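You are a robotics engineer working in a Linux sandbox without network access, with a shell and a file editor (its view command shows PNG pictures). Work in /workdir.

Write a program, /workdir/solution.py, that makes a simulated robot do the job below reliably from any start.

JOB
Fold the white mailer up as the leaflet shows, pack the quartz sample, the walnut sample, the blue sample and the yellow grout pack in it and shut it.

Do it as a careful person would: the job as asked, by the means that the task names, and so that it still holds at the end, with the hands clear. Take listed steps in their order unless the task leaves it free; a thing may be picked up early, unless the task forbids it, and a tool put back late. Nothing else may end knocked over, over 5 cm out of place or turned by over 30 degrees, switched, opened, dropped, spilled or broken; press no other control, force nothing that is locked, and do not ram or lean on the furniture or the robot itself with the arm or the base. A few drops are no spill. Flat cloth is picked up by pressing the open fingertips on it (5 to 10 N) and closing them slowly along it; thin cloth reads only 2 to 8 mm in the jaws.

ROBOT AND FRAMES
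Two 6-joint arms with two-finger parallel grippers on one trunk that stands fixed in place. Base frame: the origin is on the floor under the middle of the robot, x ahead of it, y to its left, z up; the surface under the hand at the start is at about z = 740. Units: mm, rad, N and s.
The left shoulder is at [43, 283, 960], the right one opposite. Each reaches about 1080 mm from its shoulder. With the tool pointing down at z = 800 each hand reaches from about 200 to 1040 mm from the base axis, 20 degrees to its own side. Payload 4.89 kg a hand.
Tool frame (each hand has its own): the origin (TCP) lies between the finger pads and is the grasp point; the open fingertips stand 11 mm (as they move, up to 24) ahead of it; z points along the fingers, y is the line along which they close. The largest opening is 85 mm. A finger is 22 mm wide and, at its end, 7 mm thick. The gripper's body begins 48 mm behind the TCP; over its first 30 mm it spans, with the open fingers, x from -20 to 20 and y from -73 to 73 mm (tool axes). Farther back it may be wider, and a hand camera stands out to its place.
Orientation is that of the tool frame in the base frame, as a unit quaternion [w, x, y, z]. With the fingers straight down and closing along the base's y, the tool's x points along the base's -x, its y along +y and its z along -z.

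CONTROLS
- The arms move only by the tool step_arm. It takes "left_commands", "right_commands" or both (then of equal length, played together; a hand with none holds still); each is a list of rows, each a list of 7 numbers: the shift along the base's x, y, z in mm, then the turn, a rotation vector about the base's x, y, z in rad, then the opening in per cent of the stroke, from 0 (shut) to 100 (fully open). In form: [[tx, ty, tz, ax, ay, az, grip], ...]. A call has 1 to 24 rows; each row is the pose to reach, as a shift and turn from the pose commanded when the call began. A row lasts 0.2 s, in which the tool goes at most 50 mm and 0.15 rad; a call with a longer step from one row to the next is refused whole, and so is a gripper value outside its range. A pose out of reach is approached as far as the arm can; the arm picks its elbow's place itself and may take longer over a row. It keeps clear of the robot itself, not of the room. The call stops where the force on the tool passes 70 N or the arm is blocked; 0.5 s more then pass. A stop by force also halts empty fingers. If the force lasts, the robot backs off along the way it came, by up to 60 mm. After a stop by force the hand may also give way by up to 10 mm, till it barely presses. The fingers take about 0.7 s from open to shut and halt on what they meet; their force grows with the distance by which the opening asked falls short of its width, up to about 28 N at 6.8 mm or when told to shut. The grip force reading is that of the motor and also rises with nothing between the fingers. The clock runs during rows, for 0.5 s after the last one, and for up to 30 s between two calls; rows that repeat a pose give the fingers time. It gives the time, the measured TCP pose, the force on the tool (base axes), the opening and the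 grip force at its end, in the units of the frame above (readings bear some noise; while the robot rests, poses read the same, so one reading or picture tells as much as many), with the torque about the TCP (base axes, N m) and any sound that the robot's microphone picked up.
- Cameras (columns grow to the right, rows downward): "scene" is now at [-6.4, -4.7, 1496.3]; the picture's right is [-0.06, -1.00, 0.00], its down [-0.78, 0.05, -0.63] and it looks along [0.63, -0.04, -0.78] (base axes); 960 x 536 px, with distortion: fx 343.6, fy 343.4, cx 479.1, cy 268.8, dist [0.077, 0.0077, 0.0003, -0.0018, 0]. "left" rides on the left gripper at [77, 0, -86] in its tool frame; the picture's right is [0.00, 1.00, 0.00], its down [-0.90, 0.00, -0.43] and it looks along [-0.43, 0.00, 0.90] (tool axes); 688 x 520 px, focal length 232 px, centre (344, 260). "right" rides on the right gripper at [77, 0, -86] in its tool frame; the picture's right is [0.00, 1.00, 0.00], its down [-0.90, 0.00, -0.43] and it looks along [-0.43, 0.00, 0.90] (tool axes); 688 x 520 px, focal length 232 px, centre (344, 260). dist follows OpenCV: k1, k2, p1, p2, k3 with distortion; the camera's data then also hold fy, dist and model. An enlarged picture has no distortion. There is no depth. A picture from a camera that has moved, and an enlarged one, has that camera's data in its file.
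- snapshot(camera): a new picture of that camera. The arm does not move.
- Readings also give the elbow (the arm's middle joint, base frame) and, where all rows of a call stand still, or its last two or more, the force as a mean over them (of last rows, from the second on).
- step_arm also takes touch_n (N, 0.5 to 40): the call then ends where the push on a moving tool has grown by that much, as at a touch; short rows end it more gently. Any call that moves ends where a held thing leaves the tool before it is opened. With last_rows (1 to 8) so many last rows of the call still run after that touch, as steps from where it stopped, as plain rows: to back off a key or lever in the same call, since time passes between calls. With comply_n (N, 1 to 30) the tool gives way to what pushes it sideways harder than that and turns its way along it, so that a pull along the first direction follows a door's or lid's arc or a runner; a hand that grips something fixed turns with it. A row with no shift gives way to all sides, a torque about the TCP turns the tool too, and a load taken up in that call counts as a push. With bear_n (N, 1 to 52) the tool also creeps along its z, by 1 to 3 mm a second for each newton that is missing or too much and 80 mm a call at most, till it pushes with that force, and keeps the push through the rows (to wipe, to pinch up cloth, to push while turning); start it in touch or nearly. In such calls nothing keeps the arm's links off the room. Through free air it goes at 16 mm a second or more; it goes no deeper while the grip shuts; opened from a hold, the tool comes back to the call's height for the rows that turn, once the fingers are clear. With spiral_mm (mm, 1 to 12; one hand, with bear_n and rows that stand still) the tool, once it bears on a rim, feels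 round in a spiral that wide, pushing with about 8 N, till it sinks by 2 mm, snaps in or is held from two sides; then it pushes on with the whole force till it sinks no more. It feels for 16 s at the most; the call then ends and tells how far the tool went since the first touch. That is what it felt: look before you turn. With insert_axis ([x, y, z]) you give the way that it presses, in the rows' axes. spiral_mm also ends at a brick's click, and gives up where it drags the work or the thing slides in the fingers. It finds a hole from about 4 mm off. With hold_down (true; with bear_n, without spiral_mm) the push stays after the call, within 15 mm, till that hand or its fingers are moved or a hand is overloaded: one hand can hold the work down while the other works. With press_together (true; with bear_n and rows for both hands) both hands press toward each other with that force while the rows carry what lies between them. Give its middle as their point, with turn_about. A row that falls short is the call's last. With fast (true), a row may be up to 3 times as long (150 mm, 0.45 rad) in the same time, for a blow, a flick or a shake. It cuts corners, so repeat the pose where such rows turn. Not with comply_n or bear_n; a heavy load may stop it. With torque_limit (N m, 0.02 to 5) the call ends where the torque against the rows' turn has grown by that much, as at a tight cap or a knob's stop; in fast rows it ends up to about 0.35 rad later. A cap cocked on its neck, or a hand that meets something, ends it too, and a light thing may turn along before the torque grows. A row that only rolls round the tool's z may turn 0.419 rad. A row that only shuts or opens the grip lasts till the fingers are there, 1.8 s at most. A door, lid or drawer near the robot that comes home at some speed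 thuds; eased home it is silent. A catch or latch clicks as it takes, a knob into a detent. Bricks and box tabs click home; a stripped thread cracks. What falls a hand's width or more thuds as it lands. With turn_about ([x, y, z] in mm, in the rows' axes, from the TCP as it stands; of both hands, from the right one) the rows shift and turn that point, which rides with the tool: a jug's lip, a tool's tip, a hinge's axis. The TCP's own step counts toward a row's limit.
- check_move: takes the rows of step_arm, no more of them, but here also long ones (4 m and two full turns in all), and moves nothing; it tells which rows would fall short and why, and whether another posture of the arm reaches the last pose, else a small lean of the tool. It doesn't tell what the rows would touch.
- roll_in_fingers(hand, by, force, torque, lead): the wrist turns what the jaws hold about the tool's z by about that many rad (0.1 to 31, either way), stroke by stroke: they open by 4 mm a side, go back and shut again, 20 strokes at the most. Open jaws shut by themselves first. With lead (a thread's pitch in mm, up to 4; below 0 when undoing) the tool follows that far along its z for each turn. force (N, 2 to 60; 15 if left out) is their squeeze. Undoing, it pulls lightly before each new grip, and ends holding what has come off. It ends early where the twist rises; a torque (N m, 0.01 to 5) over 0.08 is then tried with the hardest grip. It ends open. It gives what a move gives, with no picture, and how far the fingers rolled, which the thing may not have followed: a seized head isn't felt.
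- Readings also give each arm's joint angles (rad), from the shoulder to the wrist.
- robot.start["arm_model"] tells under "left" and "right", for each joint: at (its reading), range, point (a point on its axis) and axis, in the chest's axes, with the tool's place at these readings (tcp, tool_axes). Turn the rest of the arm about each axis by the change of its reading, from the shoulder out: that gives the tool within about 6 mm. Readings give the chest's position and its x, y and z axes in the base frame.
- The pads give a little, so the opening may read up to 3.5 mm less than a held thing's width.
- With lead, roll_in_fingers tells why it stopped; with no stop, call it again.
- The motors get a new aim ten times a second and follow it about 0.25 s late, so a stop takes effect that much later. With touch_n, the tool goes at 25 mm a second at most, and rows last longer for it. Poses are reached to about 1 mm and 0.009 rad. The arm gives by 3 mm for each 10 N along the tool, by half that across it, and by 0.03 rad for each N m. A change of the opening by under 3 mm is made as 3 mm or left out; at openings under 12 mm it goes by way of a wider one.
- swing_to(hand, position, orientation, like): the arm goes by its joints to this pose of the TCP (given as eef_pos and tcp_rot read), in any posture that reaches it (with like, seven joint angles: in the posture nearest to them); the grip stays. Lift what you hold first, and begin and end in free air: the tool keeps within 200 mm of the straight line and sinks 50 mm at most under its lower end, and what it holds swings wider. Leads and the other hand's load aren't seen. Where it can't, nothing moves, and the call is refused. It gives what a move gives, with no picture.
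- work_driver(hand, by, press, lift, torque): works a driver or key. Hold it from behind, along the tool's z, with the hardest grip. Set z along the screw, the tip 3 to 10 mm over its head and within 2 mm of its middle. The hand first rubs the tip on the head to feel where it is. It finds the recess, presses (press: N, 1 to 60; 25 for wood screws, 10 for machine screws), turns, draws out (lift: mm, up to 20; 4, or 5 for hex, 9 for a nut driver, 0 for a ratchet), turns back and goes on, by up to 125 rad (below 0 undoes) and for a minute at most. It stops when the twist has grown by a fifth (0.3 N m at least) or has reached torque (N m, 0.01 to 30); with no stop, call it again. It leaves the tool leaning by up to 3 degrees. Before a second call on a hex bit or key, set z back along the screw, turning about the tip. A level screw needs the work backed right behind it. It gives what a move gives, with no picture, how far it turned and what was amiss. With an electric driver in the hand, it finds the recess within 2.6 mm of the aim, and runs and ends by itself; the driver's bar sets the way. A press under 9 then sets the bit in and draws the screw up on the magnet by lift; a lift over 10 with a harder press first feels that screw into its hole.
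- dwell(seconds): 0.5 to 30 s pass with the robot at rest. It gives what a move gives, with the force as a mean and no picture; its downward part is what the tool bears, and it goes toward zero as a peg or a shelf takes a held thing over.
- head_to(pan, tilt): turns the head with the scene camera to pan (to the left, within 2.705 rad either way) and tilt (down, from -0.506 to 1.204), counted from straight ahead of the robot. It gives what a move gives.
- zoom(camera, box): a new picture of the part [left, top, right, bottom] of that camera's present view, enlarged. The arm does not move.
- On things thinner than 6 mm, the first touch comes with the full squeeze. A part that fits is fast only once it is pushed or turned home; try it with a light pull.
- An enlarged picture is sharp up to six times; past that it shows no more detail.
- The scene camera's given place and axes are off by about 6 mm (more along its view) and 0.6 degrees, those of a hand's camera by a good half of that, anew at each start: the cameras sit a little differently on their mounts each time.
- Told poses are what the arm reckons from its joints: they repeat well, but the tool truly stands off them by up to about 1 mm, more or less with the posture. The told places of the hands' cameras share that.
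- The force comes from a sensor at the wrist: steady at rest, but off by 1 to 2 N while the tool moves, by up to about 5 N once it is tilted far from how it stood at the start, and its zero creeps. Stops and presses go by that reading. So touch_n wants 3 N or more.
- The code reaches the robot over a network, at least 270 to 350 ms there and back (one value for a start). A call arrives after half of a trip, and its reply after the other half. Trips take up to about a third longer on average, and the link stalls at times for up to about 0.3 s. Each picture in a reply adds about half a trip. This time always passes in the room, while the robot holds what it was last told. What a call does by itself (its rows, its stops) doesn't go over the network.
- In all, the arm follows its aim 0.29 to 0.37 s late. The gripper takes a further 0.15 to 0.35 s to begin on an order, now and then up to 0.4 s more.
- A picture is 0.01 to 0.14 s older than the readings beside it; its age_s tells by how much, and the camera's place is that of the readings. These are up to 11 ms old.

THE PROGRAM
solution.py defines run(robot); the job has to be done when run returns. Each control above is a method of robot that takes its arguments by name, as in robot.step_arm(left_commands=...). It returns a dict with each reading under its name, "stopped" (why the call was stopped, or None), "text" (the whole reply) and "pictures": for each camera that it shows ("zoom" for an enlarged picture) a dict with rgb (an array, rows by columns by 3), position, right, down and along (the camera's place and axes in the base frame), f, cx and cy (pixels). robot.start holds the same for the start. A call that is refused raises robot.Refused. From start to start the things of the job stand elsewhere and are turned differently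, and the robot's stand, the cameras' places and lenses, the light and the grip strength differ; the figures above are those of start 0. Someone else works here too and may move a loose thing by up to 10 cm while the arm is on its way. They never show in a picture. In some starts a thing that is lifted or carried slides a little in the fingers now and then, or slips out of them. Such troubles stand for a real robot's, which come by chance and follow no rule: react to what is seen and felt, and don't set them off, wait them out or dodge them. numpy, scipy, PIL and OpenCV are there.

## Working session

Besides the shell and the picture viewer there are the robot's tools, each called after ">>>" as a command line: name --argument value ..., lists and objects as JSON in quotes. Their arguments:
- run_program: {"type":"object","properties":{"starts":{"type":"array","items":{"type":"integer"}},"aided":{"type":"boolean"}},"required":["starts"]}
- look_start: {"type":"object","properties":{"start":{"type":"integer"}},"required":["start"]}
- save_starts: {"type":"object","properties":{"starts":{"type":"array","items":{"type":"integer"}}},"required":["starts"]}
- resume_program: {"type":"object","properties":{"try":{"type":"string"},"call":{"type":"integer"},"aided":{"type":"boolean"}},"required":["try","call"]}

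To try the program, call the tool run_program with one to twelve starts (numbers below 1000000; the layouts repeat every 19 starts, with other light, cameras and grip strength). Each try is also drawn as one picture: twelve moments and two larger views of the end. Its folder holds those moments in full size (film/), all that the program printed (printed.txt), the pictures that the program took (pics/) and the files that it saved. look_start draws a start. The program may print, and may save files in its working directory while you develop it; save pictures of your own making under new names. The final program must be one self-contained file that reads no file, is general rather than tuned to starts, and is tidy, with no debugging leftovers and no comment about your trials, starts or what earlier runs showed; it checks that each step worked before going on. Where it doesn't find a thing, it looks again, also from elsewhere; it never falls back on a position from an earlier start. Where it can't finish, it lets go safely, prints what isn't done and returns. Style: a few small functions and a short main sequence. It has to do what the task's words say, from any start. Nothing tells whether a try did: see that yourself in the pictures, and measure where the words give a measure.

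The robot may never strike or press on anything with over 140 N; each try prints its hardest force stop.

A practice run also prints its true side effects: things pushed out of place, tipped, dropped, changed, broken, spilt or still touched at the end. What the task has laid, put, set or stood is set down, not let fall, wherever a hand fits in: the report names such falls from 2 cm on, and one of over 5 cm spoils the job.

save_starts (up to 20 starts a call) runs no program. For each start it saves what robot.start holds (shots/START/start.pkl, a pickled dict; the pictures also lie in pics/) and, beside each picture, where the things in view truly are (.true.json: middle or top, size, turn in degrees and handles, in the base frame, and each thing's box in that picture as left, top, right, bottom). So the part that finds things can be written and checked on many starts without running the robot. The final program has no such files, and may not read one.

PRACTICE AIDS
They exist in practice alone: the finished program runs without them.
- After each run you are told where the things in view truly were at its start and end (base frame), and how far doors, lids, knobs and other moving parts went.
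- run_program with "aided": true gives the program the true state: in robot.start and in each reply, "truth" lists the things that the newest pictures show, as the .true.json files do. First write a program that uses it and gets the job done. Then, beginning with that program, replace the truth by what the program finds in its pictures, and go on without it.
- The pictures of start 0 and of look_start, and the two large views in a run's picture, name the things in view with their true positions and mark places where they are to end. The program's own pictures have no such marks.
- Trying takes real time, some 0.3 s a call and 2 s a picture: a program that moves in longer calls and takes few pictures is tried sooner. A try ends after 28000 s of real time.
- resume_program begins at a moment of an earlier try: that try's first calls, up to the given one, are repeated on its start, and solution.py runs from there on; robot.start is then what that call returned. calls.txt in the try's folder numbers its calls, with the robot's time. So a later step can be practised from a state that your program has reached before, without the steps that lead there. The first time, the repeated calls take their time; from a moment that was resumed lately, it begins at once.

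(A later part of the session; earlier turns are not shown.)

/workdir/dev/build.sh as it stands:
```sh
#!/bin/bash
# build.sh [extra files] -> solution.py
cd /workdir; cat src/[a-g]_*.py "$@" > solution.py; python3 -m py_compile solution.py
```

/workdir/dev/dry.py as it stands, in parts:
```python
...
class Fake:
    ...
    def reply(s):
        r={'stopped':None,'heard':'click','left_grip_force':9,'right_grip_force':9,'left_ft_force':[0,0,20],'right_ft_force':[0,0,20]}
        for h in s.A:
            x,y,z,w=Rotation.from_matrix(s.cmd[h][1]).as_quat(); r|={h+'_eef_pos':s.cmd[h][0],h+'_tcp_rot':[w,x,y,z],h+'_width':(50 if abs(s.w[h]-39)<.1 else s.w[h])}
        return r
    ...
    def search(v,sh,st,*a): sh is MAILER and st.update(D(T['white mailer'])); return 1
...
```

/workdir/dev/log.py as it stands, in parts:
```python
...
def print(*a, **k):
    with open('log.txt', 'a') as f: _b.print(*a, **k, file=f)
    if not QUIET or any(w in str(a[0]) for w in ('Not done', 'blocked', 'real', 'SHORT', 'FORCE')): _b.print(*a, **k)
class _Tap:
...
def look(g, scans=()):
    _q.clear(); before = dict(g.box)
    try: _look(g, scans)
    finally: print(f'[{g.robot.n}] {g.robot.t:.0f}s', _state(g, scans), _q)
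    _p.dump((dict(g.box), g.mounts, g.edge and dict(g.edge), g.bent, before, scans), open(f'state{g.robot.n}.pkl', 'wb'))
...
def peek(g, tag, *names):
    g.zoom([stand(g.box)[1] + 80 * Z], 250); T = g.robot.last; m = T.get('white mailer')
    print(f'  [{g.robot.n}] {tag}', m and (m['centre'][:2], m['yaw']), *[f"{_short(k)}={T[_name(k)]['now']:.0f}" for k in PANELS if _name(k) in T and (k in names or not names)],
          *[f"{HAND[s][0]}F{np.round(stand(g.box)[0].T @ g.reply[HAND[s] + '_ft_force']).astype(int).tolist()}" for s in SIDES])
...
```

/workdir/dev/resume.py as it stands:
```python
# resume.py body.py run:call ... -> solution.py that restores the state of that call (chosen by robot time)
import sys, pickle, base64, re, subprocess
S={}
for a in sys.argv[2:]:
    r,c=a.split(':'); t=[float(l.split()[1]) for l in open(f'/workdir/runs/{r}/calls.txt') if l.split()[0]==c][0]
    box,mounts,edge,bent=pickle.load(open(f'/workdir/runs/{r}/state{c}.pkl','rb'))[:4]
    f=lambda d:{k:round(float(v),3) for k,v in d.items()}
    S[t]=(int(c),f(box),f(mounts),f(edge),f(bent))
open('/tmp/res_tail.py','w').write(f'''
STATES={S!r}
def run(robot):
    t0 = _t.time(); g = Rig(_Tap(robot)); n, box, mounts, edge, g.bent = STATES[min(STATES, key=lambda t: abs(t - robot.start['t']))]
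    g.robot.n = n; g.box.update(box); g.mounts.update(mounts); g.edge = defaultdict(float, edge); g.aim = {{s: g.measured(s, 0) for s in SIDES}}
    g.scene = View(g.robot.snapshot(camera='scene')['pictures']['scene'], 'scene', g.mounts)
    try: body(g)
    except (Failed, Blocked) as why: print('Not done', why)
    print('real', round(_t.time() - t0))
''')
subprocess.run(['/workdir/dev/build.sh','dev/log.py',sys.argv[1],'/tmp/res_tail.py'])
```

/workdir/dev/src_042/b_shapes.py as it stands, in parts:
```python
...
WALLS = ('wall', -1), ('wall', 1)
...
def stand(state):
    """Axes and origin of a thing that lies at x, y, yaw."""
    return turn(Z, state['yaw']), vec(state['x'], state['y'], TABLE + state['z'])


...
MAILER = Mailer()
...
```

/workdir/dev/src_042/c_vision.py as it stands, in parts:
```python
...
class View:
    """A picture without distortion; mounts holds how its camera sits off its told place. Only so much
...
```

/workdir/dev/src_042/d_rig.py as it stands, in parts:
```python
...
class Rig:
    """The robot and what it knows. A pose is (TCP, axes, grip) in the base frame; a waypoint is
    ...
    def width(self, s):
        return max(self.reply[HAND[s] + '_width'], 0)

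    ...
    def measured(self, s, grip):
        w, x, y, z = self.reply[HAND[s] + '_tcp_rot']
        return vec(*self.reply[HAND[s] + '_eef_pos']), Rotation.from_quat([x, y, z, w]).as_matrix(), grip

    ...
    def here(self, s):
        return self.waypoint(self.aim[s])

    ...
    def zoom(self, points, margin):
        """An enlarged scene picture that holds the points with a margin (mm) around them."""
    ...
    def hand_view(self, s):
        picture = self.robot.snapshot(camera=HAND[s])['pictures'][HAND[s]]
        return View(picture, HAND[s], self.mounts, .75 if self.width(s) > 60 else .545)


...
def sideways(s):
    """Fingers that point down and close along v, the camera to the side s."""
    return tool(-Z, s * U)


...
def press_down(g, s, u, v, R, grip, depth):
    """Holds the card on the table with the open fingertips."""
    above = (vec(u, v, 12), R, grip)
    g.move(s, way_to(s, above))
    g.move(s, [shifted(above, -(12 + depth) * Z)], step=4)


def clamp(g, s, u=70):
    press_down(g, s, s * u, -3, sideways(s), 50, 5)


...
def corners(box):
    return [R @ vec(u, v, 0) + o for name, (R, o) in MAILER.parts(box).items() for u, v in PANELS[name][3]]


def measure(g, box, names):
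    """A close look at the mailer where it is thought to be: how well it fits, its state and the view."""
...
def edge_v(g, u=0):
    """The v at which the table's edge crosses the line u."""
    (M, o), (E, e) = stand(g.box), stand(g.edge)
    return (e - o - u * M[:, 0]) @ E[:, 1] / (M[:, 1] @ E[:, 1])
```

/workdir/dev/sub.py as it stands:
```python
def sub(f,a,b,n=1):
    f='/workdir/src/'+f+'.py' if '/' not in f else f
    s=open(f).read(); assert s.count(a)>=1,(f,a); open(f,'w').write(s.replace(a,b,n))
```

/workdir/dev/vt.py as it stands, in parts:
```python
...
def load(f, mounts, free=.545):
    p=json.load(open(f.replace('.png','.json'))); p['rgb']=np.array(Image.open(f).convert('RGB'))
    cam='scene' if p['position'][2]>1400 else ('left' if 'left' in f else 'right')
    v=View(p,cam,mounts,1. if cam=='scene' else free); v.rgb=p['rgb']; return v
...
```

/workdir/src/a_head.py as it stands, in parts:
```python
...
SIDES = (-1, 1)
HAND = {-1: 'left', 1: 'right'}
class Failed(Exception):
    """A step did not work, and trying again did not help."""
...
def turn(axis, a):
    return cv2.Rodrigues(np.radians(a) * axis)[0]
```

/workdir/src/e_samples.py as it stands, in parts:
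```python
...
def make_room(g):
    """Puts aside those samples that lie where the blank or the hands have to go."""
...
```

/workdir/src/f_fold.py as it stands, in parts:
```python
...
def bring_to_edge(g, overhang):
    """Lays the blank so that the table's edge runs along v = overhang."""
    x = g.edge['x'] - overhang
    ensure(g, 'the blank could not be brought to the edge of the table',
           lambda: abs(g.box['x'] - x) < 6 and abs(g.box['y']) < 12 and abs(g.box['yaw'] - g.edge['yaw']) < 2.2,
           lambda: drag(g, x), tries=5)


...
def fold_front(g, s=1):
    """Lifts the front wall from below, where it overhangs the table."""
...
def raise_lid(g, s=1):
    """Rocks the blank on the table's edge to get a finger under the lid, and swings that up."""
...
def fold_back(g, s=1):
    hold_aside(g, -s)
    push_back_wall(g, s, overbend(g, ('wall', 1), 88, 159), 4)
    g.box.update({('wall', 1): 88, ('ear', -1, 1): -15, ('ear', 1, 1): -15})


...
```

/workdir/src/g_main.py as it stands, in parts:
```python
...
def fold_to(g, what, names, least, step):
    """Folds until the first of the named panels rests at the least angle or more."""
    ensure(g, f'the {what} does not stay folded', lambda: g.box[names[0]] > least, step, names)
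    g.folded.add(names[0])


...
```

View /tmp/m.png

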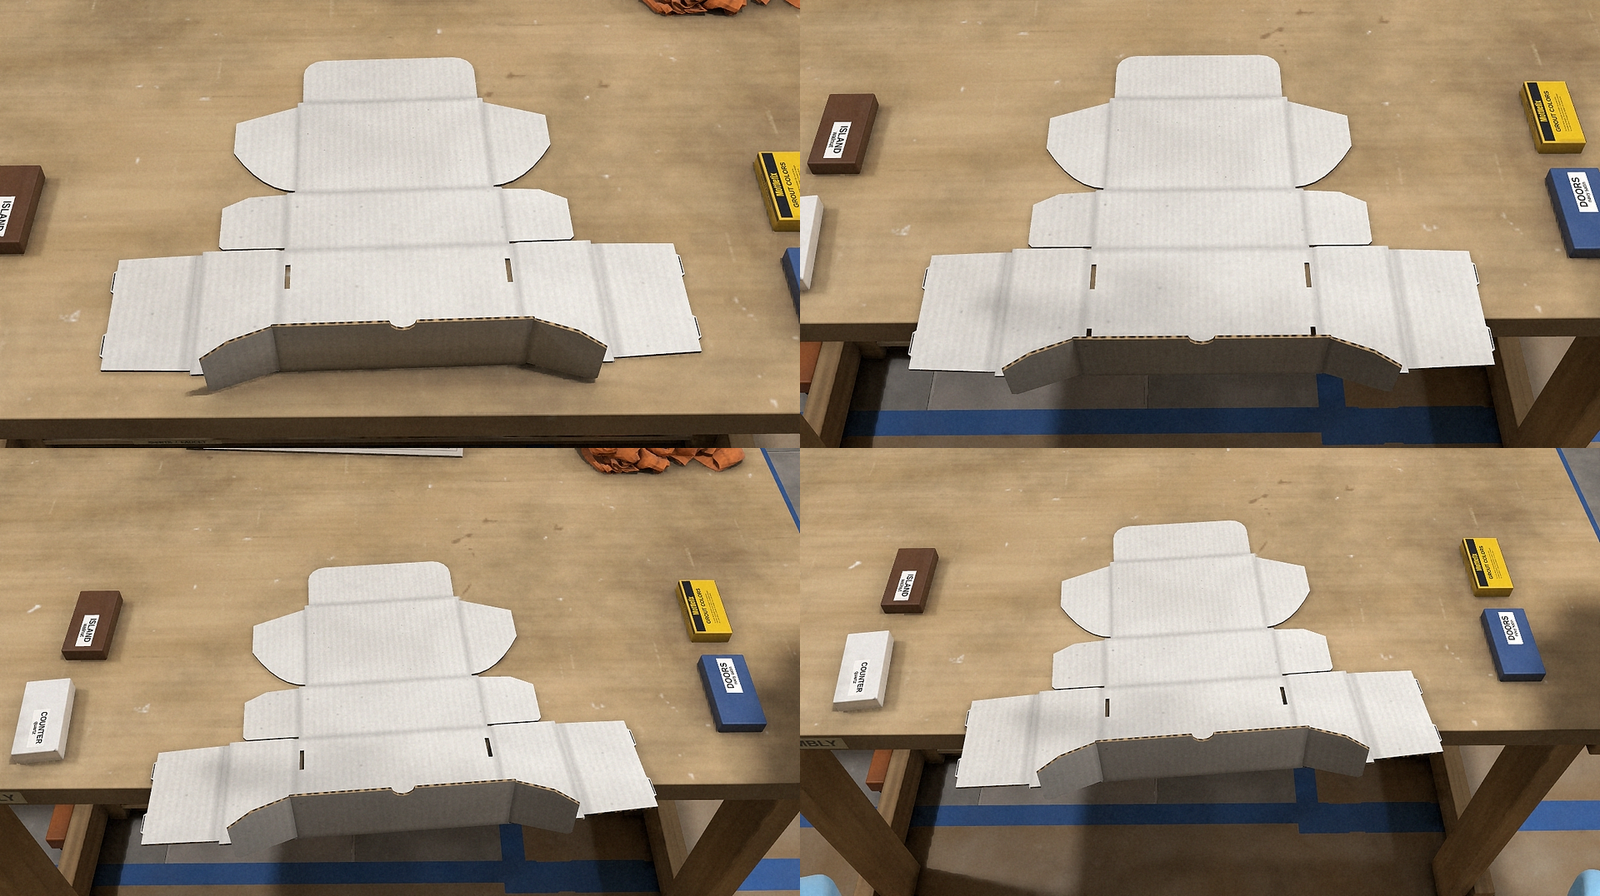

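View /tmp/m2.png

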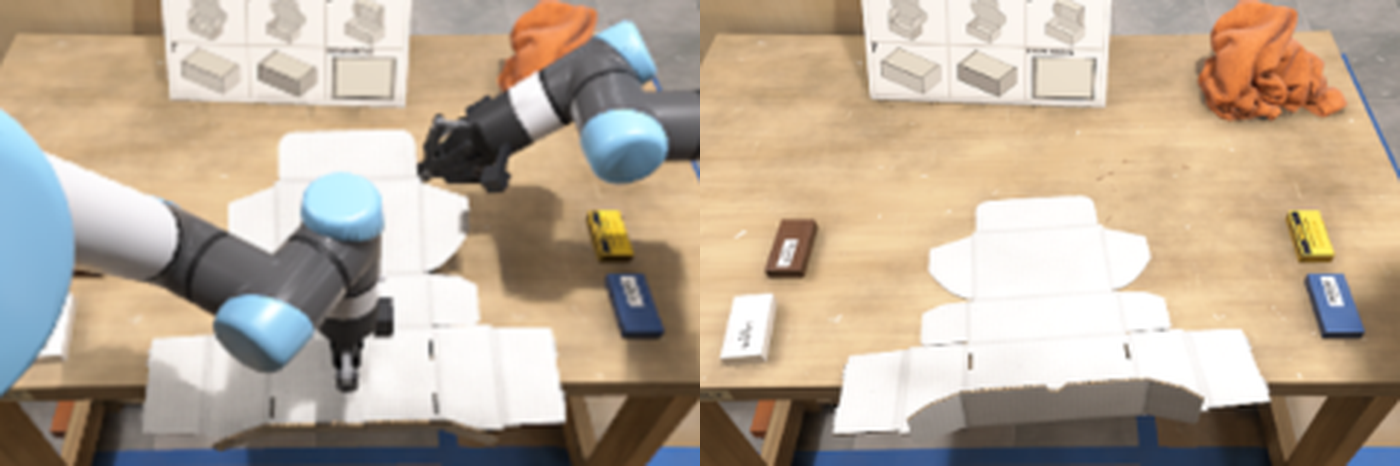

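```bash
cd /workdir; cat > dev/verify.py <<'EOF'
# verify.py RUN -> /tmp/v.png : for each try, the open box with its contents (before the wings) and the last close view
import sys, glob, re
from PIL import Image, ImageDraw
tiles=[]
for d in sorted(glob.glob(f'/workdir/runs/{sys.argv[1]}_start*')):
    if 'Not done' in open(d+'/printed.txt').read(): continue
    hand=sorted(glob.glob(d+'/pics/*_right.png'))[-1]; n=int(re.search(r'(\d+)_right',hand).group(1))
    z=[f for f in sorted(glob.glob(d+'/pics/*_zoom.png')) if int(re.search(r'(\d+)_zoom',f).group(1))>n]
    a,b=(Image.open(f).convert('RGB') for f in (z[0],z[-1]))
    t=Image.new('RGB',(520,260))
    for k,i in enumerate((a,b)):
        w,h=i.size; t.paste(i.crop((w//2-h//2,0,w//2+h//2,h)).resize((260,260),Image.LANCZOS),(260*k,0))
    ImageDraw.Draw(t).text((4,4),d.split('start')[-1],fill='black'); tiles.append(t)
M=Image.new('RGB',(520*3,260*-(-len(tiles)//3)))
for k,t in enumerate(tiles): M.paste(t,(k%3*520,k//3*260))
M.save('/tmp/v.png')
EOF
python3 dev/verify.py 045
cat > /tmp/body.py <<'EOF'

QUIET = False
def form_box(g):
    front, back = ([('wall', e), ('ear', -1, e), ('ear', 1, e)] for e in SIDES)
    make_room(g)
    bring_to_edge(g, -108)
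    fold_to(g, 'front wall', front, 82, lambda: fold_front(g))
    bring_to_edge(g, -10)
    make_room(g)
    print('edge', dict(g.edge), edge_v(g), {k: round(v, 2) for k, v in g.mounts.items()})
    _m = g.move
    def m(s, path, step=40, **k):
        if len(path) == 10:
            for p in path:
                _m(s, [p], step, **k); peek(g, str(np.round(p[0])), ('wall', 1), 'lid', 'tuck')
            return
        r = _m(s, path, step, **k); peek(g, HAND[s] + str(np.round(path[-1][0])), ('wall', 1), 'lid', 'tuck'); return r
    g.move = m
    raise_lid(g)
    del g.move
    look(g, back)
    raise Failed('stop here')
EOF
dev/build.sh dev/log.py /tmp/body.py
```

```text
(no output)
```

View /tmp/v.png

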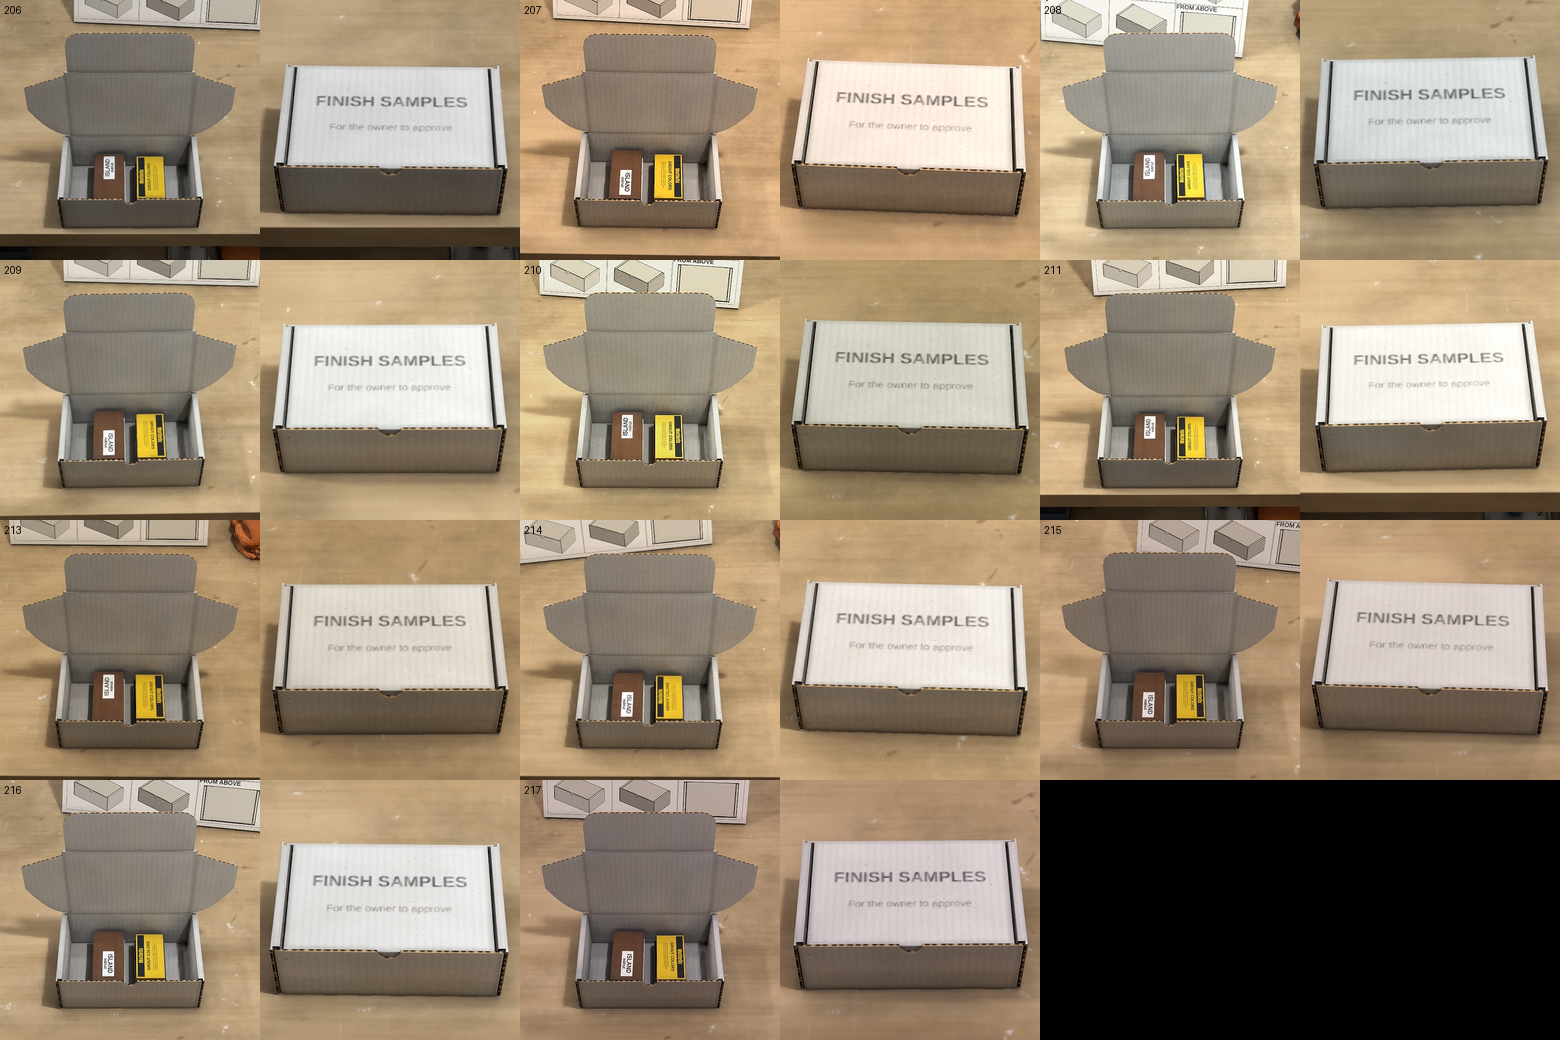

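>>> run_program --starts '[212]' --aided true

```text
start 212: the program ran to its end; ended at 300 s after 127 calls; force stops 0; side effects: none; picture: runs/046_start212/film.png
truly, at the start (base frame, mm): white mailer middle [664.0, 4.0, 741.0], turned -74.0 degrees; quartz sample middle [523.0, 400.0, 750.0], turned -174.0 degrees; white mailer inside top [668.0, 5.0, 743.0], turned -74.0 degrees; walnut sample middle [666.0, 375.0, 749.0], turned 152.0 degrees; blue sample middle [552.0, -368.0, 749.0], turned 89.0 degrees; yellow grout pack middle [662.0, -278.0, 749.0], turned -52.0 degrees; white mailer left inner wall middle [601.0, 219.0, 741.0], turned to 0.0 degrees (shut 90.0, open 0.0); white mailer left wall top middle [612.0, 181.0, 741.0], turned to 0.0 degrees (shut 90.0, open 0.0); white mailer left outer wall middle [624.0, 143.0, 741.0], turned to -0.0 degrees (shut 90.0, open 0.0); white mailer left back ear middle [724.0, 162.0, 741.0], turned to 0.0 degrees (shut 90.0, open 0.0); white mailer left front ear middle [529.0, 105.0, 741.0], turned to -0.0 degrees (shut 90.0, open 0.0); white mailer right inner wall middle [727.0, -211.0, 741.0], turned to 0.0 degrees (shut 90.0, open 0.0); white mailer right wall top middle [716.0, -174.0, 741.0], turned to 0.0 degrees (shut 90.0, open 0.0); white mailer right front ear middle [604.0, -154.0, 741.0], turned to -0.0 degrees (shut 90.0, open 0.0); white mailer left lid wing middle [826.0, 181.0, 741.0], turned to 0.0 degrees (shut 90.0, open 0.0); white mailer right outer wall middle [705.0, -135.0, 741.0], turned to -0.0 degrees (shut 90.0, open 0.0)
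truly, at the end (base frame, mm): white mailer middle [452.0, 1.0, 741.0], turned -90.0 degrees; quartz sample middle [523.0, 400.0, 750.0], turned -174.0 degrees; white mailer inside top [456.0, 1.0, 743.0], turned -90.0 degrees; walnut sample middle [665.0, 378.0, 749.0], turned 180.0 degrees; blue sample middle [555.0, -378.0, 749.0], turned 0.0 degrees; yellow grout pack middle [681.0, -378.0, 749.0], turned -1.0 degrees; white mailer left lid wing middle [563.0, 126.0, 873.0], turned to 0.0 degrees (shut 90.0, open 0.0); white mailer right lid wing middle [563.0, -123.0, 873.0], turned to 0.0 degrees (shut 90.0, open 0.0); white mailer left inner wall middle [451.0, 225.0, 742.0], turned to 0.2 degrees (shut 90.0, open 0.0); white mailer right inner wall middle [452.0, -223.0, 742.0], turned to 0.0 degrees (shut 90.0, open 0.0); white mailer left wall top middle [451.0, 186.0, 742.0], turned to -0.1 degrees (shut 90.0, open 0.0); white mailer right wall top middle [452.0, -184.0, 742.0], turned to 0.1 degrees (shut 90.0, open 0.0); white mailer left back ear middle [530.0, 136.0, 775.0], turned to -0.2 degrees (shut 90.0, open 0.0)
truly, parts that move: white mailer left inner wall turns from 90 (shut) to 0 (open) degrees: 0 at the start, 0 to 0.3 on the way, 0.2 at the end; white mailer left wall top turns from 90 (shut) to 0 (open) degrees: 0 at the start, -0.3 to 0.1 on the way, -0.1 at the end; white mailer left outer wall turns from 90 (shut) to 0 (open) degrees: -0 at the start, -0.2 to 1.7 on the way, 0 at the end; white mailer left back ear turns from 90 (shut) to 0 (open) degrees: 0 at the start, -0.2 to 0 on the way, -0.2 at the end; white mailer left front ear turns from 90 (shut) to 0 (open) degrees: -0 at the start, -40.9 to -0 on the way, -19.2 at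 the end; white mailer right inner wall turns from 90 (shut) to 0 (open) degrees: 0 at the start, 0 to 0 on the way, 0 at the end; white mailer right wall top turns from 90 (shut) to 0 (open) degrees: 0 at the start, 0 to 0.1 on the way, 0.1 at the end; white mailer right front ear turns from 90 (shut) to 0 (open) degrees: -0 at the start, -40.9 to -0 on the way, -19.2 at the end
p.float64(-0.17), ('scene', 4): np.float64(-0.23), ('scene', 5): np.float64(0.33), ('left', 0): np.float64(1.64), ('left', 1): np.float64(-6.26), ('left', 2): np.float64(-1.6), ('left', 3): np.float64(0.22), ('left', 4): np.float64(-0.08), ('left', 5): np.float64(0.23), ('right', 0): np.float64(-2.31), ('right', 1): np.float64(-1.04), ('right', 2): np.float64(1.35), ('right', 3): np.float64(-0.07), ('right', 4): np.float64(0.15), ('right', 5): np.float64(-0.08)}
> raise_lid
  [81] right[125. 280.  12.] ([452.0, 1.0], -90.0) B=-0 lid=-0 tuck=0 lF[0, -1, 0] rF[-1, -2, 3]
  [83] left[-10.  -3.  12.] ([452.0, 1.0], -90.0) B=-0 lid=-0 tuck=0 lF[0, -1, 0] rF[-1, -2, 3]
  [85] left[-10.  -3.  -5.] ([451.0, 1.0], -90.0) B=-0 lid=0 tuck=0 lF[-2, -2, 13] rF[-1, -2, 2]
  [87] left[-10.  -2.  -3.] ([451.0, 1.0], -90.0) B=-1 lid=0 tuck=0 lF[-1, -5, 19] rF[-1, -2, 2]
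  [89] right[ 76. 280.  12.] ([451.0, 1.0], -90.0) B=-1 lid=0 tuck=0 lF[0, -5, 19] rF[-1, -2, 2]
  [91] left[-10.  -3.  -5.] ([452.0, 1.0], -90.0) B=7 lid=5 tuck=0 lF[0, -2, 18] rF[1, -3, 1]
  [93] [ 76. 281.  18.] ([452.0, 1.0], -90.0) B=8 lid=6 tuck=0 lF[-1, -2, 18] rF[1, -2, 0]
  [95] [ 76. 273.  53.] ([452.0, 1.0], -90.0) B=14 lid=10 tuck=0 lF[-1, -3, 18] rF[0, -2, 0]
  [97] [ 76. 259.  87.] ([452.0, 1.0], -90.0) B=23 lid=11 tuck=0 lF[-1, -2, 17] rF[0, -2, 0]
  [99] [ 76. 229. 133.] ([452.0, 1.0], -90.0) B=37 lid=11 tuck=0 lF[-1, -1, 18] rF[0, -1, 0]
  [101] [ 76. 186. 169.] ([452.0, 1.0], -90.0) B=51 lid=11 tuck=0 lF[-1, -1, 17] rF[-1, -2, 0]
  [103] [ 76. 135. 194.] ([452.0, 1.0], -90.0) B=67 lid=11 tuck=0 lF[0, -1, 18] rF[0, -1, 1]
  [105] [ 76. 186. 169.] ([452.0, 1.0], -90.0) B=56 lid=6 tuck=0 lF[0, -1, 17] rF[0, -2, 1]
  [107] [ 76. 229. 133.] ([452.0, 1.0], -90.0) B=43 lid=4 tuck=0 lF[0, -2, 18] rF[-1, -2, 1]
  [109] [ 76. 259.  87.] ([452.0, 1.0], -90.0) B=31 lid=1 tuck=0 lF[0, -2, 18] rF[0, -2, 2]
  [111] [ 76. 275.  46.] ([452.0, 1.0], -90.0) B=26 lid=0 tuck=0 lF[-1, -2, 18] rF[0, -2, 2]
  [115] left[-232.   25.   12.] ([452.0, 1.0], -90.0) lid=0 tuck=0 lF[0, 0, 0] rF[0, -2, 2]
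  [117] left[-232.   25.   -8.] ([452.0, 1.0], -90.0) lid=0 tuck=0 lF[-1, -5, 27] rF[-1, -2, 2]
  [120] right[ 74. -78. 146.] ([452.0, 1.0], -90.0) lid=7 tuck=0 lF[-2, -5, 27] rF[-1, -1, 1]
  [124] right[276. 186. 169.] ([452.0, 1.0], -90.0) B=70 lF[-2, -5, 27] rF[-1, -2, 2]
[127] 299s (453.7,-0.6,-89.7) err(2,-2) B=71 Lbe=0/-0 Rbe=0 [0.66, 0.77]
Not done: folding it up, packing, shutting the lid (stop here).
real 1373
```

```bash
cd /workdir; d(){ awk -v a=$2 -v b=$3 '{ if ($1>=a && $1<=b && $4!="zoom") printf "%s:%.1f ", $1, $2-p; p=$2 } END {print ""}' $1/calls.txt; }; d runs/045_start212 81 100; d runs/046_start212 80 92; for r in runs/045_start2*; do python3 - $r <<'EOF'
import sys
L=[l.split() for l in open(sys.argv[1]+'/calls.txt')]
t=[float(l[1]) for l in L]; k=[l[3] for l in L]
dw=[i for i in range(1,len(L)) if k[i]=='dwell' and 3.5<t[i]-t[i-1]<4.4][0]
i=dw
while k[i]!='zoom': i-=1
print(sys.argv[1][-3:], ' '.join(f'{t[j]-t[j-1]:.1f}' for j in range(i+1,dw+1)))
EOF
done
```

```text
81:5.8 82:5.6 83:2.8 84:1.8 85:2.7 86:1.8 87:3.0 88:6.5 89:1.9 90:5.8 91:1.8 92:4.8 93:2.0 94:6.8 95:3.2 96:3.9 97:5.8 98:2.0 99:5.8 100:1.6 
80:6.0 82:5.8 84:2.9 86:2.0 88:2.0 90:1.9 92:1.5 
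206 5.8 5.6 2.7 2.5 1.8 1.8 5.9 2.9 6.6 1.8 4.9 2.6 5.8 3.2 3.8
207 5.5 5.5 2.0 1.7 1.8 1.7 5.8 3.0 6.5 1.7 4.8 1.9 6.6 3.3 3.9
208 5.2 5.5 1.8 1.7 1.7 1.7 5.6 2.9 6.3 1.6 4.7 2.5 5.7 3.1 3.8
209 5.8 5.7 2.1 1.8 1.9 1.9 5.8 3.1 6.6 1.9 4.9 2.8 6.9 4.1 3.9
210 5.4 5.6 1.9 1.7 1.7 2.0 5.7 2.9 6.3 1.7 4.7 2.7 5.7 3.1 3.9
211 5.6 5.6 2.0 1.8 1.8 1.8 5.8 3.0 6.8 1.9 4.8 2.0 5.8 3.2 3.8
212 5.8 5.6 2.8 1.8 2.7 1.8 3.0 6.5 1.9 5.8 1.8 4.8 2.0 6.8 3.2 3.9
213 5.9 5.6 1.9 1.8 1.7 2.4 5.7 3.0 6.9 1.8 4.7 2.6 5.8 4.0 3.8
214 5.9 5.6 2.7 1.7 1.8 1.9 5.8 3.0 6.7 1.8 4.8 2.6 6.6 3.2 3.9
215 5.6 5.6 2.0 1.8 1.8 1.8 5.8 3.0 6.8 1.9 4.7 2.0 5.8 3.2 3.8
216 5.4 5.7 2.0 1.8 1.9 2.1 5.9 3.1 6.9 1.9 4.9 2.8 5.9 3.5 3.8
217 5.5 5.6 2.1 1.7 1.8 1.8 5.8 3.0 6.9 1.8 4.8 2.6 6.0 3.1 3.9
```

```bash
cd /workdir; cat > /tmp/body.py <<'EOF'

QUIET = False
def run(robot):
    print(robot.start['text'][:900]); g = Rig(_Tap(robot)); g.box.update(x=452, y=0, yaw=-90)
    g.scene = View(g.robot.snapshot(camera='scene')['pictures']['scene'], 'scene', g.mounts)
    peek(g, 'now', ('wall', 1), 'lid', 'tuck'); print(g.robot.last.get('white mailer'))
    g.hand_view(1); print([np.round(g.here(s)[0]) for s in SIDES])
EOF
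dev/build.sh dev/log.py /tmp/body.py
```

```text
(no output)
```

>>> resume_program --try "045_start212" --call 87 --aided true

```text
start 212: the program ran to its end; ended at 231 s after 3 calls; force stops 0; side effects: wj mailer is still touched; wj mailer flap is still touched; picture: runs/047_start212/film.png
truly, at the start (base frame, mm): white mailer middle [664.0, 4.0, 741.0], turned -74.0 degrees; quartz sample middle [523.0, 400.0, 750.0], turned -174.0 degrees; white mailer inside top [668.0, 5.0, 743.0], turned -74.0 degrees; walnut sample middle [666.0, 375.0, 749.0], turned 152.0 degrees; blue sample middle [552.0, -368.0, 749.0], turned 89.0 degrees; yellow grout pack middle [662.0, -278.0, 749.0], turned -52.0 degrees; white mailer left inner wall middle [601.0, 219.0, 741.0], turned to 0.0 degrees (shut 90.0, open 0.0); white mailer left wall top middle [612.0, 181.0, 741.0], turned to 0.0 degrees (shut 90.0, open 0.0); white mailer left outer wall middle [624.0, 143.0, 741.0], turned to -0.0 degrees (shut 90.0, open 0.0); white mailer left back ear middle [724.0, 162.0, 741.0], turned to 0.0 degrees (shut 90.0, open 0.0); white mailer left front ear middle [529.0, 105.0, 741.0], turned to -0.0 degrees (shut 90.0, open 0.0); white mailer right inner wall middle [727.0, -211.0, 741.0], turned to 0.0 degrees (shut 90.0, open 0.0); white mailer right wall top middle [716.0, -174.0, 741.0], turned to 0.0 degrees (shut 90.0, open 0.0); white mailer right front ear middle [604.0, -154.0, 741.0], turned to -0.0 degrees (shut 90.0, open 0.0); white mailer left lid wing middle [826.0, 181.0, 741.0], turned to 0.0 degrees (shut 90.0, open 0.0); white mailer right outer wall middle [705.0, -135.0, 741.0], turned to -0.0 degrees (shut 90.0,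 open 0.0)
truly, at the end (base frame, mm): white mailer middle [444.0, 1.0, 743.0], turned -89.0 degrees; quartz sample middle [523.0, 400.0, 750.0], turned -174.0 degrees; white mailer inside top [448.0, 1.0, 745.0], turned -89.0 degrees; walnut sample middle [666.0, 378.0, 749.0], turned -180.0 degrees; blue sample middle [555.0, -378.0, 749.0], turned 0.0 degrees; yellow grout pack middle [683.0, -378.0, 749.0], turned 0.0 degrees; white mailer right lid wing middle [631.0, -119.0, 832.0], turned to 0.0 degrees (shut 90.0, open 0.0); white mailer front wall middle [368.0, -1.0, 759.0], turned to 85.7 degrees (shut 90.0, open 0.0); white mailer back wall middle [541.0, 3.0, 778.0], turned to 12.4 degrees (shut 90.0, open 0.0); white mailer tuck flap middle [709.0, 7.0, 884.0], turned to 0.0 degrees (shut 90.0, open 0.0); white mailer lid middle [627.0, 5.0, 831.0], turned to 5.0 degrees (shut 90.0, open 0.0); white mailer left outer wall middle [441.0, 146.0, 742.0], turned to -0.0 degrees (shut 90.0, open 0.0); white mailer right outer wall middle [448.0, -144.0, 744.0], turned to -0.0 degrees (shut 90.0, open 0.0); white mailer left back ear middle [537.0, 138.0, 777.0], turned to 0.0 degrees (shut 90.0, open 0.0); white mailer left front ear middle [357.0, 132.0, 754.0], turned to -18.1 degrees (shut 90.0, open 0.0); white mailer right back ear middle [542.0, -132.0, 778.0], turned to 0.0 degrees (shut 90.0, open 0.0)
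truly, parts that move: white mailer left inner wall turns from 90 (shut) to 0 (open) degrees: 0 at the start, 0 to 0 on the way, -0 at the end; white mailer left wall top turns from 90 (shut) to 0 (open) degrees: 0 at the start, 0 to 0.1 on the way, 0.1 at the end; white mailer left outer wall turns from 90 (shut) to 0 (open) degrees: -0 at the start, -0 to -0 on the way, -0 at the end; white mailer left back ear turns from 90 (shut) to 0 (open) degrees: 0 at the start, 0 to 0 on the way, 0 at the end; white mailer left front ear turns from 90 (shut) to 0 (open) degrees: -0 at the start, -38.7 to -0 on the way, -18.1 at the end; white mailer right inner wall turns from 90 (shut) to 0 (open) degrees: 0 at the start, 0 to 0 on the way, 0 at the end; white mailer right wall top turns from 90 (shut) to 0 (open) degrees: 0 at the start, 0 to 0.1 on the way, 0.1 at the end; white mailer right front ear turns from 90 (shut) to 0 (open) degrees: -0 at the start, -38.7 to -0 on the way, -18.1 at the end
t: 229.3
left_eef_pos: [453.1, 8.5, 764.5]
left_tcp_rot: [0.008, 0.704, 0.71, 0.004]
left_ft_force: [0.6, 0.6, 5.7]
left_moment: [0.03, -0.13, 0.02]
left_width: 44.9
left_grip_force: 1.7
left_joint angles: [0.572, 0.546, 0.0, 1.974, 2.538, 1.576, -0.988]
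left_elbow: [242.0, 295.1, 1323.0]
right_eef_pos: [699.0, -95.9, 862.3]
right_tcp_rot: [0.001, -0.002, 0.899, 0.438]
right_ft_force: [-1.8, -0.3, 1.6]
right_moment: [-0.35, -0.18, -0.22]
right_width: 0.0
right_grip_force: 29.8
right_joint angles: [0.0, 0.674, 0.0, 1.693, 2.367, 0.665, -0.007]
right_elbow: [324.9, -413.0, 1292.2]
right joints allow a turn about the tool's z of: [2.967, -2.967]
chest position: [-0.3, -0.0, 960.1]
chest axes: [[1.0, -0.0002, 0.0001], [0.0002, 1.0, 0.0001], [-0.0001, -0.0001, 1.0]]
head pan, tilt: [0.0, 0.902]
stopped in row 11 (left hand): the held thing left the tool; the commanded pose is now the measured
  [2] now ([444.0, 1.0], -89.0) B=12 lid=5 tuck=0 lF[-1, 1, 6] rF[0, -2, 2]
{'name': 'white mailer', 'centre': [444.0, 1.0, 743.0], 'size': [216.0, 133.0, 3.0], 'yaw': -89.0, 'tilt': 16, 'foot_top_z': [723.0, 763.0]}
[array([-8.,  1.,  3.]), array([ 77., 247., 107.])]
```

```bash
cd /workdir/runs/047_start212; ls pics | grep png | tail -4; cp $(ls pics/*zoom.png | tail -1) /tmp/m.png
```

```text
117_scene.png
118_zoom.png
119_right.png
```

View /tmp/m.png

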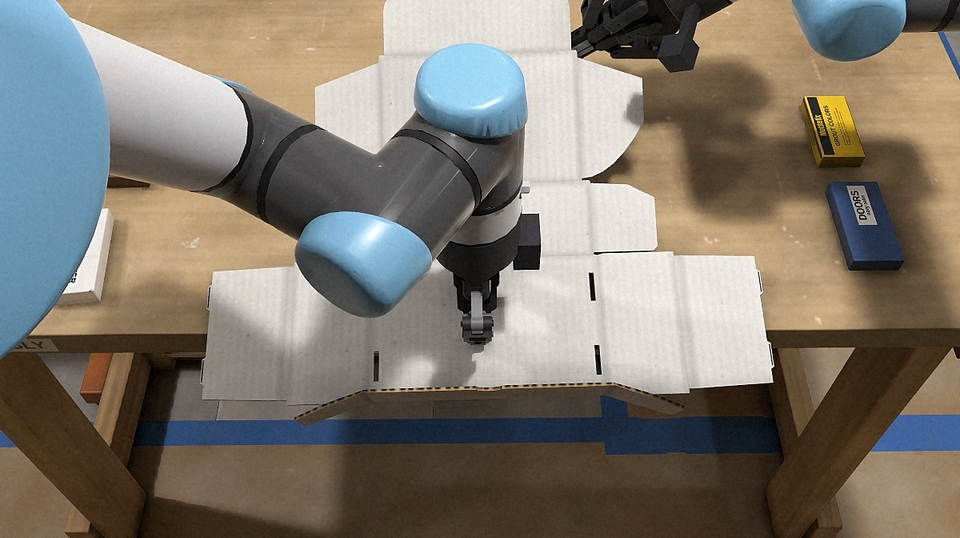

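```bash
cd /workdir; cp -r src dev/src_045; cat > /tmp/ed.py <<'EOF'
import sys; sys.path.insert(0,'/workdir/dev')
from sub import sub
sub('b_shapes','''    """The mailer's shape; a state holds its place and the angle of each panel."""''',
'''    """The mailer's shape; a state holds its place, the angle of each panel, and how far the base is
    tipped up about its back crease."""''')
sub('b_shapes','''        R, o = stand(state)
        parts = {None: (R, o + 1.5 * Z)}
''','''        (R, o), T = stand(state), turn(U, -state['tip'])
        parts = {None: (R @ T, o + 1.5 * Z + 66.5 * R @ (V - T @ V))}
''')
sub('d_rig','''def clamp(g, s, u=70):
    press_down(g, s, s * u, -3, sideways(s), 50, 5)''','''def clamp(g, s):
    press_down(g, s, s * 70, -3, sideways(s), 50, 5)''')
sub('d_rig','''for name in (*names, *WALLS) if box[name]}''','''for name in (*names, *WALLS, 'tip') if box[name]}''')
sub('d_rig','''def look(g, names=()):''','''def find_again(g):
    """Looks for the mailer farther around. Till its back wall stands, it may have tipped back onto the lid."""
    view, tips = g.zoom(corners(g.box), 160), () if ('wall', 1) in g.folded else (0, 8, 16, 24)
    guesses = [g.box.copy()] + [g.box | {'tip': a, ('wall', 1): a} for a in tips]
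    return max(guesses, key=lambda box: search(view, MAILER, box, 128, 40, 8))


def look(g, names=()):''')
sub('d_rig','''        box = defaultdict(float, g.box)
        search(g.zoom(corners(box), 160), MAILER, box, 128, 40, 8)
        best = max(best, measure(g, box, names), key=lambda b: b[0])''','''        best = max(best, measure(g, find_again(g), names), key=lambda b: b[0])''')
sub('f_fold','''    if g.box['wall', 1] < 12:
''','''    bring_to_edge(g, -10)
    if g.box['wall', 1] - g.box['tip'] < 12:
''')
sub('f_fold','''        clamp(g, -s, 10)
''','''        press_down(g, -s, -s * 10, 7, sideways(-s), 80, 5)
''')
sub('f_fold','''    g.box['wall', 1] = 72
''','''    g.box.update({('wall', 1): 72, 'tip': 0})
''')
EOF
python3 /tmp/ed.py
cat > /tmp/t.py <<'EOF'
import glob, json, pickle, time
from PIL import Image
exec(''.join(open(f).read() for f in sorted(glob.glob('/workdir/src/[a-g]_*.py'))))
box,mounts,edge,bent=pickle.load(open('/workdir/runs/046_start212/state78.pkl','rb'))[:4]
def V_(n):
    p=json.load(open(f'/workdir/runs/045_start212/pics/{n}_zoom.json')); p['rgb']=np.array(Image.open(f'/workdir/runs/045_start212/pics/{n}_zoom.png').convert('RGB')); return View(p,'scene',mounts)
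class G: pass
g=G(); g.box=defaultdict(float,box); g.box['wall',1]=72; g.folded={('wall',-1)}; back=[('wall',1),('ear',-1,1),('ear',1,1)]
show=lambda q,b:print(round(q,2),{k:round(float(v),1) for k,v in b.items() if v})
g.zoom=lambda *a:V_('132'); show(*measure(g,g.box,back)[:2])
for a,b in (('135','136'),('139','140'),('143','144')):
    t=time.time(); g.zoom=lambda *x:V_(a); bx=find_again(g); show(time.time()-t,bx); g.zoom=lambda *x:V_(b); show(*measure(g,bx,back)[:2])
EOF
ls runs/046_start212/*.pkl; python3 /tmp/t.py
```

```text
runs/046_start212/state127.pkl
runs/046_start212/state56.pkl
runs/046_start212/state62.pkl
runs/046_start212/state72.pkl
runs/046_start212/state78.pkl
0.29 {'x': 448.5, 'y': -3.1, 'yaw': -84.4, ('wall', -1): 86.1, ('wall', 1): -1.1, ('ear', -1, -1): -18.5, ('ear', -1, 1): 1.2, ('ear', 1, -1): -19.0, ('ear', 1, 1): -7.8}
7.35 {'x': 445.4, 'y': -0.6, 'yaw': -84.5, ('wall', -1): 86.0, ('wall', 1): 8.0, ('ear', -1, -1): -18.5, ('ear', 1, -1): -19.0, 'tip': 8.0}
0.81 {'x': 442.3, 'y': 1.5, 'yaw': -85.7, ('wall', -1): 85.7, ('wall', 1): 9.2, ('ear', -1, -1): -18.5, ('ear', 1, -1): -19.0, 'tip': 9.2}
7.37 {'x': 445.4, 'y': -0.6, 'yaw': -84.5, ('wall', -1): 86.0, ('wall', 1): 8.0, ('ear', -1, -1): -18.5, ('ear', 1, -1): -19.0, 'tip': 8.0}
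0.79 {'x': 442.7, 'y': 2.1, 'yaw': -85.7, ('wall', -1): 86.0, ('wall', 1): 9.0, ('ear', -1, -1): -18.5, ('ear', 1, -1): -19.0, 'tip': 9.0}
7.28 {'x': 445.4, 'y': -0.6, 'yaw': -84.5, ('wall', -1): 86.0, ('wall', 1): 8.0, ('ear', -1, -1): -18.5, ('ear', 1, -1): -19.0, 'tip': 8.0}
0.79 {'x': 442.1, 'y': 1.1, 'yaw': -85.7, ('wall', -1): 86.4, ('wall', 1): 8.9, ('ear', -1, -1): -18.5, ('ear', 1, -1): -19.0, 'tip': 8.9}
```

```bash
cd /workdir; cat > /tmp/ed.py <<'EOF'
import sys; sys.path.insert(0,'/workdir/dev')
from sub import sub
sub('d_rig','def find_again(g):','def find_again(g, names):')
sub('d_rig',"view, tips = g.zoom(corners(g.box), 160), () if ('wall', 1) in g.folded else (0, 8, 16, 24)",
 "view, tips = g.zoom(corners(g.box), 160), (0, 8, 16, 24) if ('wall', 1) in set(names) - g.folded else ()")
sub('d_rig','find_again(g), names)','find_again(g, names), names)')
sub('d_rig','''    angles = {name: 3 for''','''    box['tip'] *= box['wall', 1] < 45
    angles = {name: 3 for''')
EOF
python3 /tmp/ed.py; cp runs/046_start212/state78.pkl runs/045_start212/state100.pkl; cat > /tmp/body.py <<'EOF'

QUIET = False
def body(g):
    back = [('wall', 1), ('ear', -1, 1), ('ear', 1, 1)]
    g.folded = {('wall', -1)}; g.box['wall', 1] = 72
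    look(g, back)
    fold_to(g, 'back wall', back, 60, lambda: raise_lid(g))
    fold_to(g, 'back wall', back, 82, lambda: fold_back(g))
    print({k: round(float(v), 1) for k, v in g.box.items() if v})
EOF
python3 dev/resume.py /tmp/body.py 045_start212:100
```

```text
(no output)
```

>>> resume_program --try "045_start212" --call 100 --aided true

```text
start 212: the program ran to its end; ended at 428 s after 43 calls; force stops 0; side effects: none; picture: runs/048_start212/film.png
truly, at the start (base frame, mm): white mailer middle [664.0, 4.0, 741.0], turned -74.0 degrees; quartz sample middle [523.0, 400.0, 750.0], turned -174.0 degrees; white mailer inside top [668.0, 5.0, 743.0], turned -74.0 degrees; walnut sample middle [666.0, 375.0, 749.0], turned 152.0 degrees; blue sample middle [552.0, -368.0, 749.0], turned 89.0 degrees; yellow grout pack middle [662.0, -278.0, 749.0], turned -52.0 degrees; white mailer left inner wall middle [601.0, 219.0, 741.0], turned to 0.0 degrees (shut 90.0, open 0.0); white mailer left wall top middle [612.0, 181.0, 741.0], turned to 0.0 degrees (shut 90.0, open 0.0); white mailer left outer wall middle [624.0, 143.0, 741.0], turned to -0.0 degrees (shut 90.0, open 0.0); white mailer left back ear middle [724.0, 162.0, 741.0], turned to 0.0 degrees (shut 90.0, open 0.0); white mailer left front ear middle [529.0, 105.0, 741.0], turned to -0.0 degrees (shut 90.0, open 0.0); white mailer right inner wall middle [727.0, -211.0, 741.0], turned to 0.0 degrees (shut 90.0, open 0.0); white mailer right wall top middle [716.0, -174.0, 741.0], turned to 0.0 degrees (shut 90.0, open 0.0); white mailer right front ear middle [604.0, -154.0, 741.0], turned to -0.0 degrees (shut 90.0, open 0.0); white mailer left lid wing middle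 [826.0, 181.0, 741.0], turned to 0.0 degrees (shut 90.0, open 0.0); white mailer right outer wall middle [705.0, -135.0, 741.0], turned to -0.0 degrees (shut 90.0, open 0.0)
truly, at the end (base frame, mm): white mailer middle [446.0, 2.0, 741.0], turned -89.0 degrees; quartz sample middle [523.0, 400.0, 750.0], turned -174.0 degrees; white mailer inside top [450.0, 2.0, 743.0], turned -89.0 degrees; walnut sample middle [666.0, 378.0, 749.0], turned -180.0 degrees; blue sample middle [555.0, -378.0, 749.0], turned 0.0 degrees; yellow grout pack middle [683.0, -378.0, 749.0], turned 0.0 degrees; white mailer left lid wing middle [521.0, 128.0, 880.0], turned to -0.0 degrees (shut 90.0, open 0.0); white mailer right lid wing middle [523.0, -121.0, 880.0], turned to -0.0 degrees (shut 90.0, open 0.0); white mailer left inner wall middle [443.0, 227.0, 742.0], turned to 0.2 degrees (shut 90.0, open 0.0); white mailer right inner wall middle [448.0, -222.0, 742.0], turned to -0.0 degrees (shut 90.0, open 0.0); white mailer left wall top middle [444.0, 187.0, 742.0], turned to -0.2 degrees (shut 90.0, open 0.0); white mailer right wall top middle [448.0, -182.0, 742.0], turned to 0.1 degrees (shut 90.0, open 0.0); white mailer left back ear middle [520.0, 138.0, 776.0], turned to -12.0 degrees (shut 90.0, open 0.0)
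truly, parts that move: white mailer left inner wall turns from 90 (shut) to 0 (open) degrees: 0 at the start, -0.3 to 0.3 on the way, 0.2 at the end; white mailer left wall top turns from 90 (shut) to 0 (open) degrees: 0 at the start, -0.6 to 0.1 on the way, -0.2 at the end; white mailer left outer wall turns from 90 (shut) to 0 (open) degrees: -0 at the start, -0 to 1.8 on the way, 0 at the end; white mailer left back ear turns from 90 (shut) to 0 (open) degrees: 0 at the start, -29.2 to 0 on the way, -12 at the end; white mailer left front ear turns from 90 (shut) to 0 (open) degrees: -0 at the start, -18.1 to -0 on the way, -18.1 at the end; white mailer right inner wall turns from 90 (shut) to 0 (open) degrees: 0 at the start, 0 to 0 on the way, -0 at the end; white mailer right wall top turns from 90 (shut) to 0 (open) degrees: 0 at the start, 0 to 0.1 on the way, 0.1 at the end; white mailer right front ear turns from 90 (shut) to 0 (open) degrees: -0 at the start, -18.1 to -0 on the way, -18.1 at the end
[106] 285s (442.4,1.4,-85.7) err(1,-2) tilt 9 B=9 Lbe=2 Rbe=0 [0.11, 0.28, 0.53, 0.79]
> raise_lid
> drag 451 [112] 309s (449.8,0.6,-88.9) err(1,-1) tilt 10 [0.81, 0.82]
[132] 381s (449.7,0.7,-88.9) err(2,-1) B=70 Lbe=0/-0 Rbe=0 [0.53, 0.75]
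> fold_back
[143] 427s (447.9,0.8,-89.2) err(2,-1) B=86 Lbe=-11/-12 Rbe=-11 [0.49, 0.74]
{'x': 447.9, 'y': 0.8, 'yaw': -89.2, ('wall', -1): 84.4, ('wall', 1): 86.2, ('ear', -1, -1): -18.5, ('ear', -1, 1): -11.0, ('ear', 1, -1): -19.0, ('ear', 1, 1): -11.0}
real 796
```

```bash
cd /workdir; cat > /tmp/body.py <<'EOF'

QUIET = False
def body(g):
    back = [('wall', 1), ('ear', -1, 1), ('ear', 1, 1)]
    g.folded = {('wall', -1)}
    _m = g.move
    def tell(tag):
        F, T, w = g.reply['left_ft_force'], g.reply['left_moment'], g.width(-1)
        d = -(T[1] + .022 * F[0]) / ((w + 7) / 2000)
        print(tag, 'F', F, 'M', T, 'w', w, 'back/front', round((F[2] + d) / 2, 1), round((F[2] - d) / 2, 1), 'z', round(g.measured(-1, 0)[0][2], 1))
    def m(s, path, step=40, **k):
        if len(path) == 10:
            for p in path[:5]:
                _m(s, [p], step, **k); tell(str(np.round(p[0])))
            peek(g, 'up', ('wall', 1), 'lid'); raise Failed('stop')
        r = _m(s, path, step, **k); tell(HAND[s] + str(np.round(path[-1][0]))); return r
    g.move = m
    raise_lid(g)
EOF
python3 dev/resume.py /tmp/body.py 046_start212:78
```

```text
(no output)
```

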